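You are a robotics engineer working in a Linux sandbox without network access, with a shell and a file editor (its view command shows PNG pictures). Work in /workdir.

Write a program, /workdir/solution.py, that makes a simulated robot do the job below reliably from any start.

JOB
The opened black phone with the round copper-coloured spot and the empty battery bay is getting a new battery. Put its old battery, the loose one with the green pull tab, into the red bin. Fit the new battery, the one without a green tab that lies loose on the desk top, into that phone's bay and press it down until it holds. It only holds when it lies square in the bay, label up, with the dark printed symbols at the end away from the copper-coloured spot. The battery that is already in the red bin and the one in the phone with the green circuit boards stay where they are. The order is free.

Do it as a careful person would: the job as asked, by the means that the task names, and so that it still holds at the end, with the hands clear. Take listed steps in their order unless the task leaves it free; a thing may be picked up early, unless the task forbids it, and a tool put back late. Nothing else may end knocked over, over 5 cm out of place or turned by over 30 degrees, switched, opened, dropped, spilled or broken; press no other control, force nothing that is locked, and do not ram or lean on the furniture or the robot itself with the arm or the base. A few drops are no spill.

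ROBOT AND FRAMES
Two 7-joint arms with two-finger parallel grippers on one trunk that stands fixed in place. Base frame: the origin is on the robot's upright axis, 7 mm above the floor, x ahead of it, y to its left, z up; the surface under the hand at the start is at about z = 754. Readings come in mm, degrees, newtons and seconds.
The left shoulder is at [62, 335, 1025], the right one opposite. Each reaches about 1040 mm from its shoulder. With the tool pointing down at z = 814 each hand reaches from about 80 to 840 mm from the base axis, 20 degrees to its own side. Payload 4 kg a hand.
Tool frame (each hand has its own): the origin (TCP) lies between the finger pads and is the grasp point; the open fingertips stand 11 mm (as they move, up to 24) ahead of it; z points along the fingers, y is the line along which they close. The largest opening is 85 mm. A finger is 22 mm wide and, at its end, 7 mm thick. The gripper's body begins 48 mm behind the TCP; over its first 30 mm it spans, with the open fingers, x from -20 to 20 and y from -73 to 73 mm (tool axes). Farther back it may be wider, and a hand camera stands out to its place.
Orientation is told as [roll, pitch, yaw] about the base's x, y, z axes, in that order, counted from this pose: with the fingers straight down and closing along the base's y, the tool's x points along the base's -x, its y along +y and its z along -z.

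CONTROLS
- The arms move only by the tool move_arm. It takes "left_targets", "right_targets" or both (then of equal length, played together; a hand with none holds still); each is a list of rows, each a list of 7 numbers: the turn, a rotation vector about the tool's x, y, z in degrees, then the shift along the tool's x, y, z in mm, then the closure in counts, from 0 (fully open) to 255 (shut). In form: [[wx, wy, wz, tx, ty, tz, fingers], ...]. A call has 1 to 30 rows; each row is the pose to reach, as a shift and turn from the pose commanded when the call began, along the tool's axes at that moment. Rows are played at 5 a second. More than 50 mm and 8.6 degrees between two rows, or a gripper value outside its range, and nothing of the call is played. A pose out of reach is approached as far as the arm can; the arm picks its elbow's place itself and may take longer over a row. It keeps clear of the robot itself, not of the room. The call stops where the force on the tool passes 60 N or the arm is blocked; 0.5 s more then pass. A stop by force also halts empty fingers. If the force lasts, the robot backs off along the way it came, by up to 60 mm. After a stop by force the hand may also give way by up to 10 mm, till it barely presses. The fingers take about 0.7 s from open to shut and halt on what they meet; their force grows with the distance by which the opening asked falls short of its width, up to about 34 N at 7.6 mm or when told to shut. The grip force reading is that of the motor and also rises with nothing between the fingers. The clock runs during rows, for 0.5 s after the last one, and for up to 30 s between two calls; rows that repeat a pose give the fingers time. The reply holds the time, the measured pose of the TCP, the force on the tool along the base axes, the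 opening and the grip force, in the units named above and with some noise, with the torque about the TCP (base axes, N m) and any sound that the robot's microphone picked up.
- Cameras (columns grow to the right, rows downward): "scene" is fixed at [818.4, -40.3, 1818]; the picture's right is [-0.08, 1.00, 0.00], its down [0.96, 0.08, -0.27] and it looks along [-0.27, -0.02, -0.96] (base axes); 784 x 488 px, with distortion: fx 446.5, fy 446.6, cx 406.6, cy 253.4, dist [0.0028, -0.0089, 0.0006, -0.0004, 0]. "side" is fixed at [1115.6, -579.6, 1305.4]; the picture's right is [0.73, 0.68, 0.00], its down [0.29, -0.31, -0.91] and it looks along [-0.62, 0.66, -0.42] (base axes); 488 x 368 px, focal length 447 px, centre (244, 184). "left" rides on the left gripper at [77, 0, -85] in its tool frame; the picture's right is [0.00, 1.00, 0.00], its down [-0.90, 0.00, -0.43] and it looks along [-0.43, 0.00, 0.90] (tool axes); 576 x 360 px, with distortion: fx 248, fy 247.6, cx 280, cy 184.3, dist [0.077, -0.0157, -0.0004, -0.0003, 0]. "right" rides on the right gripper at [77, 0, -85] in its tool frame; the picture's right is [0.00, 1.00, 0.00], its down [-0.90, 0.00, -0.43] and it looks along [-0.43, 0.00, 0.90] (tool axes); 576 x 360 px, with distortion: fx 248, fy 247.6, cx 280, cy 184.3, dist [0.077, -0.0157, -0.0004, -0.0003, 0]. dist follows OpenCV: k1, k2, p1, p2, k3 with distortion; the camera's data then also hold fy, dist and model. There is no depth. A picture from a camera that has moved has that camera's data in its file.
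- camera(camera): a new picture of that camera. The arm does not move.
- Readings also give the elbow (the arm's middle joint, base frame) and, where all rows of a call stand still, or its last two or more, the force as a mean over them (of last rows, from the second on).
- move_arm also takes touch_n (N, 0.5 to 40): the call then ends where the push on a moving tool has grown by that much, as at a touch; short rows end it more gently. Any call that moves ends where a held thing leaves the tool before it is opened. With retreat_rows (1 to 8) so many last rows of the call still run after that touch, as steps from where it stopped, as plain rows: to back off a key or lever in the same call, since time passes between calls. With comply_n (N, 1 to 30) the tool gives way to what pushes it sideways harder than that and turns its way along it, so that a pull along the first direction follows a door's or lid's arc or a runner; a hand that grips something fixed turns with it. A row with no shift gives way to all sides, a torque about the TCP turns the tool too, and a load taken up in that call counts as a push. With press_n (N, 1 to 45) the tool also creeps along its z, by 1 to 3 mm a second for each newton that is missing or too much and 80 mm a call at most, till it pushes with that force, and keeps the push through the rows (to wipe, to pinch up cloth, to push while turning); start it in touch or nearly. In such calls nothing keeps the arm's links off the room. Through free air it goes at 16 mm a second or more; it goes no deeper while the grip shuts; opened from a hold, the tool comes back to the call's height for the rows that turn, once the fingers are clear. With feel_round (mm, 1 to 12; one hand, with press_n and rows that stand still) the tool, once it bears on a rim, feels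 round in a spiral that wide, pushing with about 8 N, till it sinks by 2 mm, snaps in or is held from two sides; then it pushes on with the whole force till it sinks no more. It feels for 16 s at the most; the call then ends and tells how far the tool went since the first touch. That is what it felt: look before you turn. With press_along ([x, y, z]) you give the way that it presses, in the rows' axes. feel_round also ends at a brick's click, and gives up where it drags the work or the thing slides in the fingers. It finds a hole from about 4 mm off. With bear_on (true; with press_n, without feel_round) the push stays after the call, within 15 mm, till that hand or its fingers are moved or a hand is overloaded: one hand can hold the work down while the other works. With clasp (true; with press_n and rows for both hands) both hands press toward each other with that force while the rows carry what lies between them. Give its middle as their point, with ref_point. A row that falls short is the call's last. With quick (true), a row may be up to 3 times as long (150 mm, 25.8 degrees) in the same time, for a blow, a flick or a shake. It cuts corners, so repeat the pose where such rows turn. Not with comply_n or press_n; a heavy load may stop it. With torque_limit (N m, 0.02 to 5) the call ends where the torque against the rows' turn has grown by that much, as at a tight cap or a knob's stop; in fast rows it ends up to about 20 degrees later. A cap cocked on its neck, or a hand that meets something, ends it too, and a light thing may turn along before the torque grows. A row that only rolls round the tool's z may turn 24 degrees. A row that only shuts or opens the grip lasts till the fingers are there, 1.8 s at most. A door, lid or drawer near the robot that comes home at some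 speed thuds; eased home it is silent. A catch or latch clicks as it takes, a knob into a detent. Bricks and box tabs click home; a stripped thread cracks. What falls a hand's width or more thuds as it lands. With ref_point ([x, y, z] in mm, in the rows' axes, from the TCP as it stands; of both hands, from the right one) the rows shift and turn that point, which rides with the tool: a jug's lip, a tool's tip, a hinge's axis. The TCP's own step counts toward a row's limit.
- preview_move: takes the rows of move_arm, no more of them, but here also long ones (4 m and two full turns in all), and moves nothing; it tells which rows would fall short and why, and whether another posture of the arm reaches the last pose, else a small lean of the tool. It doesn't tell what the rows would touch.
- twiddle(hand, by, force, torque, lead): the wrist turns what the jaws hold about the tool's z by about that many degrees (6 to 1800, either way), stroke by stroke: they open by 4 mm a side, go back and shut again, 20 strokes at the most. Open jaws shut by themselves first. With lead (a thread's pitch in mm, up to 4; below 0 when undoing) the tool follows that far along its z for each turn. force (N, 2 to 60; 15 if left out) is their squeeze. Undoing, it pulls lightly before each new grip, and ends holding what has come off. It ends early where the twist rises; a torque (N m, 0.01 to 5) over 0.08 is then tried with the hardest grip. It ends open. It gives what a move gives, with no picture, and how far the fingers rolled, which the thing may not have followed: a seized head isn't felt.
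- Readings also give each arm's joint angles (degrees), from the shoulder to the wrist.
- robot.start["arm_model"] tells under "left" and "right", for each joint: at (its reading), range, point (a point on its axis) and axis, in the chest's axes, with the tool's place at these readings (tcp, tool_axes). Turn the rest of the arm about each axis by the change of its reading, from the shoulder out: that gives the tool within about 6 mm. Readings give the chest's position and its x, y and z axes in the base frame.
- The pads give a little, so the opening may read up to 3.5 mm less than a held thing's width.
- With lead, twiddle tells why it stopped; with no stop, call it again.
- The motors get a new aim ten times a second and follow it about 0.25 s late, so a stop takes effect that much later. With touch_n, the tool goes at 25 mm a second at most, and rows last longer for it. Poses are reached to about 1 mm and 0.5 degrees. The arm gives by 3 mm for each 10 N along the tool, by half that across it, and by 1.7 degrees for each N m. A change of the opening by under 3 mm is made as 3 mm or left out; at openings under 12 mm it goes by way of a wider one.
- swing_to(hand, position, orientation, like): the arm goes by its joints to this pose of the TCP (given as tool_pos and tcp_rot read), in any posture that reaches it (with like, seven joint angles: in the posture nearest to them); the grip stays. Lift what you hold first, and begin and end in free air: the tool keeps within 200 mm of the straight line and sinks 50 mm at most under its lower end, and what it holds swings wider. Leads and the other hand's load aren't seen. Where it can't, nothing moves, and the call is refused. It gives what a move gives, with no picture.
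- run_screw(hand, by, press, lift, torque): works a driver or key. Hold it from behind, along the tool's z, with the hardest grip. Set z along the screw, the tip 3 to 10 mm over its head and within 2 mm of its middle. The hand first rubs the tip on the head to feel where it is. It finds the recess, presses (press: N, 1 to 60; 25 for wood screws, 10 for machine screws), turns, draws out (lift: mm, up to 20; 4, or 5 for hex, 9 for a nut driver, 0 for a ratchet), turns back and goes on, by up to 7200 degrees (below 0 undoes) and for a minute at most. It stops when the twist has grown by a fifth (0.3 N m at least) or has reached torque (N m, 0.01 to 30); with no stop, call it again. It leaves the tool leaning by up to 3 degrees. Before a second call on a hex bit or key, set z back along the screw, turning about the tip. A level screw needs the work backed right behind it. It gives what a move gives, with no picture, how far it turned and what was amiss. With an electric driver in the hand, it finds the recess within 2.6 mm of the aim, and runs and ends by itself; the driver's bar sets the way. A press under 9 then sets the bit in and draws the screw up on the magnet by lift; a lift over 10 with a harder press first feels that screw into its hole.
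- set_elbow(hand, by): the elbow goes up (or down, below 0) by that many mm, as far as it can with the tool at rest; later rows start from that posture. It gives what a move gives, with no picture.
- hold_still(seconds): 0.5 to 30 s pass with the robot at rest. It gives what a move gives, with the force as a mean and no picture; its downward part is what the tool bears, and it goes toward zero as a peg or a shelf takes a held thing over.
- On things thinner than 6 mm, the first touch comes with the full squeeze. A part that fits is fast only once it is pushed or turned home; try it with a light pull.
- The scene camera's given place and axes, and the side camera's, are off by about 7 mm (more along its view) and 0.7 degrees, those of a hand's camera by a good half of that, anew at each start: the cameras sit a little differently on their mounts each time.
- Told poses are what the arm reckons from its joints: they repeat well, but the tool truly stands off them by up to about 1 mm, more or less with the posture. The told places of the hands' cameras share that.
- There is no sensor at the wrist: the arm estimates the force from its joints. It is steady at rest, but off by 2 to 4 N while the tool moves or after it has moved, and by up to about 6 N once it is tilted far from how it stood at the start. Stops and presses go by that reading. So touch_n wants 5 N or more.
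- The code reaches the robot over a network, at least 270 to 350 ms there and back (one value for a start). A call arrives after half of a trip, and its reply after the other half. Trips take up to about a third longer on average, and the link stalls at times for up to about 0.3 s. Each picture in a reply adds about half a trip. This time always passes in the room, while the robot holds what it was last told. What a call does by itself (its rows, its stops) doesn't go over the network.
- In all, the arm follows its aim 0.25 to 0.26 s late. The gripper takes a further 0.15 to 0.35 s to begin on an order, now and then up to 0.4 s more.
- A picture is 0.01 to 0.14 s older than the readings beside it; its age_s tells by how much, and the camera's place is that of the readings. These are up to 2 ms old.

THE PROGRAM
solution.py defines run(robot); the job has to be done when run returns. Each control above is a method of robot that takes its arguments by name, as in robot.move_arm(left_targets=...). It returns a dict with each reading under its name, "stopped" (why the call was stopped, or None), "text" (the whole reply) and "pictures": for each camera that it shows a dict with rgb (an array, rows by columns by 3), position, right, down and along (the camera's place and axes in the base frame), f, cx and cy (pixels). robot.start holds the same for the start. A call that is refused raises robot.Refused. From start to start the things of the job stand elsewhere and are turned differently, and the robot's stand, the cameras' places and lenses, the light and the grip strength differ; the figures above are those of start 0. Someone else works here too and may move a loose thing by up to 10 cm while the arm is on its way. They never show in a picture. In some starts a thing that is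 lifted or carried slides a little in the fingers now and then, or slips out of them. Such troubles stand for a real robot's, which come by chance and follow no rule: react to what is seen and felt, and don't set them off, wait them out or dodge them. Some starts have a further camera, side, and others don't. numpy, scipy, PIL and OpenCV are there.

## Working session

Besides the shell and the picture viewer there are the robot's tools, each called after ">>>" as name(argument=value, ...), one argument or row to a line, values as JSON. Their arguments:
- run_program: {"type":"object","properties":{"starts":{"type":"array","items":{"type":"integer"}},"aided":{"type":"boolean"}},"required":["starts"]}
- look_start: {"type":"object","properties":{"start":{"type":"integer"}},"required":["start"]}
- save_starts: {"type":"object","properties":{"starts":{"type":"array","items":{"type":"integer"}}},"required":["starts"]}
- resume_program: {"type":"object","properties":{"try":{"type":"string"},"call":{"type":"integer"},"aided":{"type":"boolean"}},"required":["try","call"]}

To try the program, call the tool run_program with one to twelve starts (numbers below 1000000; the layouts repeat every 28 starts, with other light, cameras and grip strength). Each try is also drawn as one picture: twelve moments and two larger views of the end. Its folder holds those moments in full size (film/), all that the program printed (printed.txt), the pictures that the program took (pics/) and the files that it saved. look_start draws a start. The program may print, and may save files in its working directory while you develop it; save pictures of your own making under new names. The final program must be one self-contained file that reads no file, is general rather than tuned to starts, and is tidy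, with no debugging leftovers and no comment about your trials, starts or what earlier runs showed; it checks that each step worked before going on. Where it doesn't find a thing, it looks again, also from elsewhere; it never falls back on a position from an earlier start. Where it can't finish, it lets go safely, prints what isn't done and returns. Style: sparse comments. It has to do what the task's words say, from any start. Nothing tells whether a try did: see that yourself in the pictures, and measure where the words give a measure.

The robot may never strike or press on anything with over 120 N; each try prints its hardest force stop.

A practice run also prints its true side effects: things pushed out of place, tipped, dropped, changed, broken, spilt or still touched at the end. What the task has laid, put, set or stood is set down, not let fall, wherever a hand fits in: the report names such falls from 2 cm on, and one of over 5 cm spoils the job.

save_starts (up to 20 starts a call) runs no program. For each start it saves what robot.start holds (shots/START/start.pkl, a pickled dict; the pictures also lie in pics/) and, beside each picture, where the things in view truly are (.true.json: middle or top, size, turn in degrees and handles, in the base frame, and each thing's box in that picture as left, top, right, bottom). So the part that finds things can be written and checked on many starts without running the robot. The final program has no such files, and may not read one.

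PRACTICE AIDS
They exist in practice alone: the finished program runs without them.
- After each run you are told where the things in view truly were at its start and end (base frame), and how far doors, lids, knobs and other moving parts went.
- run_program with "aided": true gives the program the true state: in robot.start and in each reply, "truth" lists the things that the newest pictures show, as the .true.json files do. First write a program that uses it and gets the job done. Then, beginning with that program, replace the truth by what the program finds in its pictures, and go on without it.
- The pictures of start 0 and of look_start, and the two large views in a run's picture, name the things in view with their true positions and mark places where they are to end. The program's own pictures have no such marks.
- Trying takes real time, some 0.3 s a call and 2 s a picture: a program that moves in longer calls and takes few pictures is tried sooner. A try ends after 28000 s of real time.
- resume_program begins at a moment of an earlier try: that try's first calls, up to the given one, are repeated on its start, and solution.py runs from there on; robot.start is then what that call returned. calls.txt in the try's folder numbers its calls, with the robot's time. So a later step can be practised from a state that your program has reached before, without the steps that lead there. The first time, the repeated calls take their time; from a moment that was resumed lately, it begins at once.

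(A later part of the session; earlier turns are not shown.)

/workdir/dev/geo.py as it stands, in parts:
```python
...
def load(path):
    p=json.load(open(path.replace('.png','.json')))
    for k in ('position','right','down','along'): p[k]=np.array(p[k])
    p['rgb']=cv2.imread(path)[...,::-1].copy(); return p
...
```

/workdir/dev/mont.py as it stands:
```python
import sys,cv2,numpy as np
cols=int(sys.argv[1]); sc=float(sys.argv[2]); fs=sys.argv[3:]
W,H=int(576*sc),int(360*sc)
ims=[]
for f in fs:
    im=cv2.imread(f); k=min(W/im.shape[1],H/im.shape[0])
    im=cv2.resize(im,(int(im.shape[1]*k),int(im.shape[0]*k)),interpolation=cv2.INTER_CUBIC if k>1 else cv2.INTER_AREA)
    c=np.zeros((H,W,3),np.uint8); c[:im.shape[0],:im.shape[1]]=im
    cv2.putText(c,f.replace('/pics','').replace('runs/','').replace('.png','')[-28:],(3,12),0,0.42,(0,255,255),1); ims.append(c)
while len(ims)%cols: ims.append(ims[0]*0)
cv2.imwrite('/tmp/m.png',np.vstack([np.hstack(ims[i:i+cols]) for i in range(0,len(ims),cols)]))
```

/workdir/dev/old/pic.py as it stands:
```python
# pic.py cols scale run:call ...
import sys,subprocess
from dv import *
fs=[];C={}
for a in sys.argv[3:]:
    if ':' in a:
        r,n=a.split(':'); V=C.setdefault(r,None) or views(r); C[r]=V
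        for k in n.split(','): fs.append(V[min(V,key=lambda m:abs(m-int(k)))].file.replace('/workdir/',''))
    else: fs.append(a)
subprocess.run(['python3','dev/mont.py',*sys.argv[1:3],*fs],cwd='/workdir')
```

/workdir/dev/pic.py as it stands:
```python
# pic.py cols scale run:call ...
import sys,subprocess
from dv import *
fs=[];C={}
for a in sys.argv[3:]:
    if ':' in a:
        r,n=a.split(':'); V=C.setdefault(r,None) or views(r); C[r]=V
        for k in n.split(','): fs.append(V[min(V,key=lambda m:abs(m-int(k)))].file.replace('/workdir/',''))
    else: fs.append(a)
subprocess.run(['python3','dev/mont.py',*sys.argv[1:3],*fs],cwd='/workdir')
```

View /tmp/m.png

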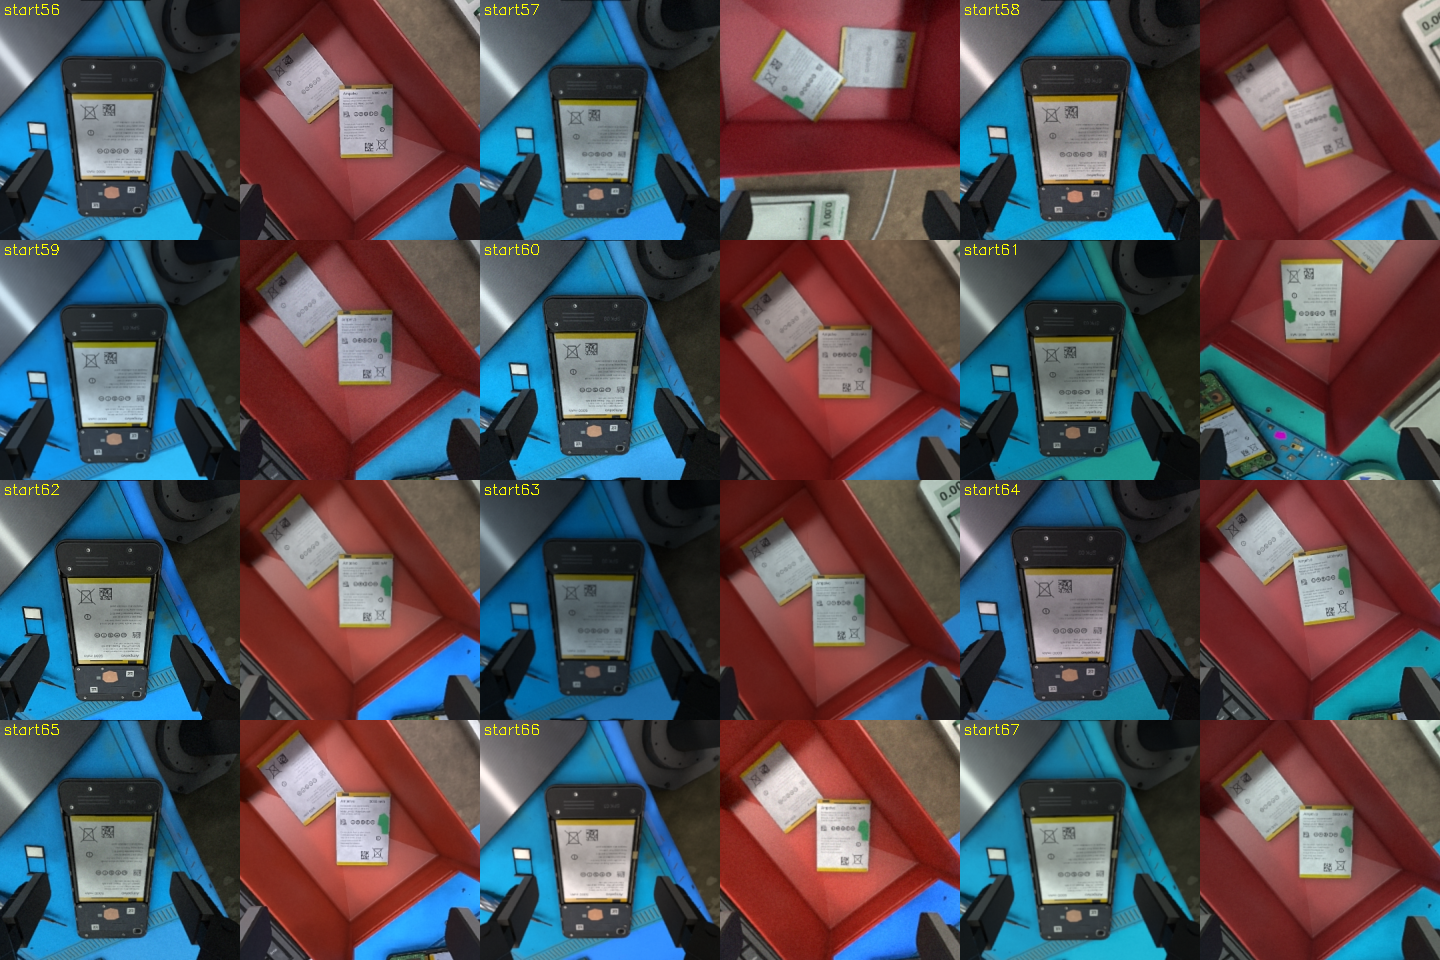

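```bash
cd /workdir/runs; python3 - <<'E'
import glob,json
for s in (56,58,60,61,62,64):
    J=[json.load(open(f))['position'] for f in sorted(glob.glob(f'048_start{s}/pics/*.json')) if 'left' in f or 'right' in f]
    print(s,[(round(p[0]),round(p[2])) for p in J[-6:]])
E
cd ../dev; python3 pic.py 4 0.6 $(cd ..; for s in 58 61 64; do ls runs/048_start$s/pics/*left.png runs/048_start$s/pics/*right.png | sort -t/ -k4 | tail -4; done)
```

```text
56 [(662, 883), (662, 895), (679, 895), (831, 988), (830, 915), (803, 1074)]
58 [(611, 912), (612, 875), (612, 854), (612, 881), (709, 882), (827, 1061)]
60 [(676, 879), (676, 892), (684, 891), (839, 983), (838, 910), (810, 1068)]
61 [(558, 884), (558, 909), (637, 887), (800, 954), (800, 884), (778, 1042)]
62 [(633, 872), (633, 884), (662, 885), (820, 971), (820, 897), (794, 1057)]
64 [(579, 876), (578, 856), (578, 883), (656, 884), (815, 968), (789, 1055)]
```

View /tmp/m.png

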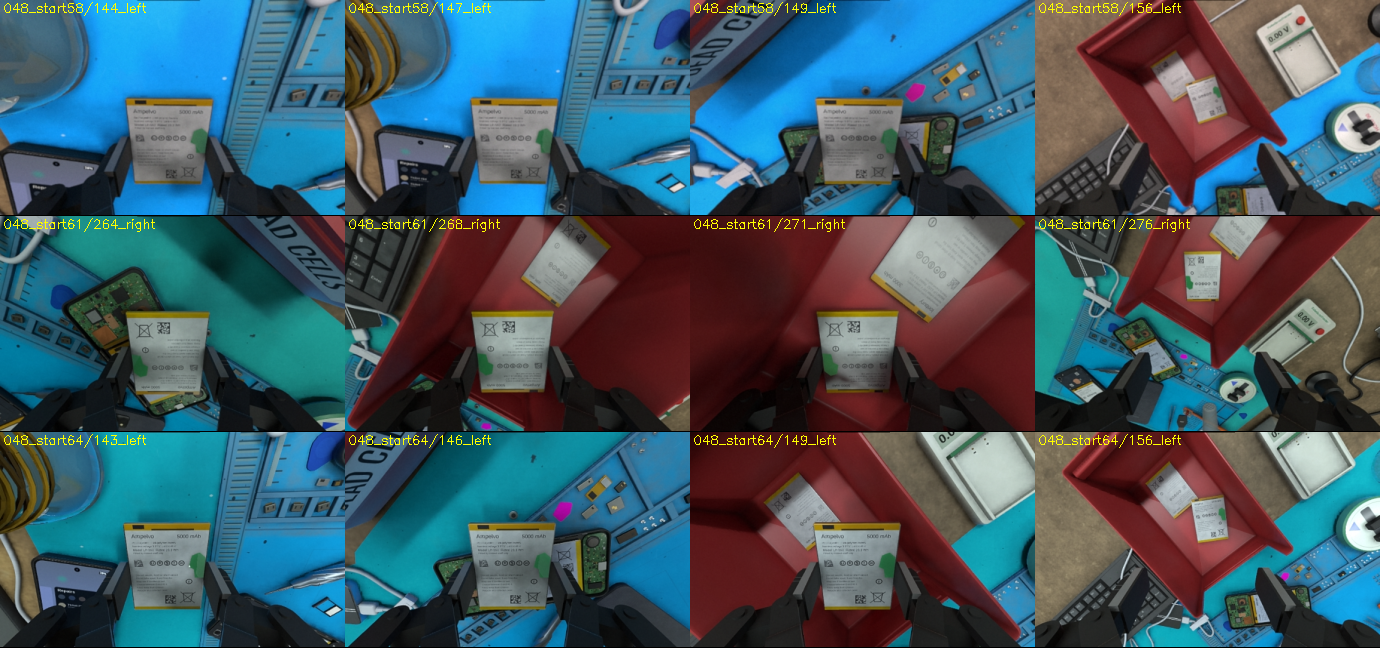

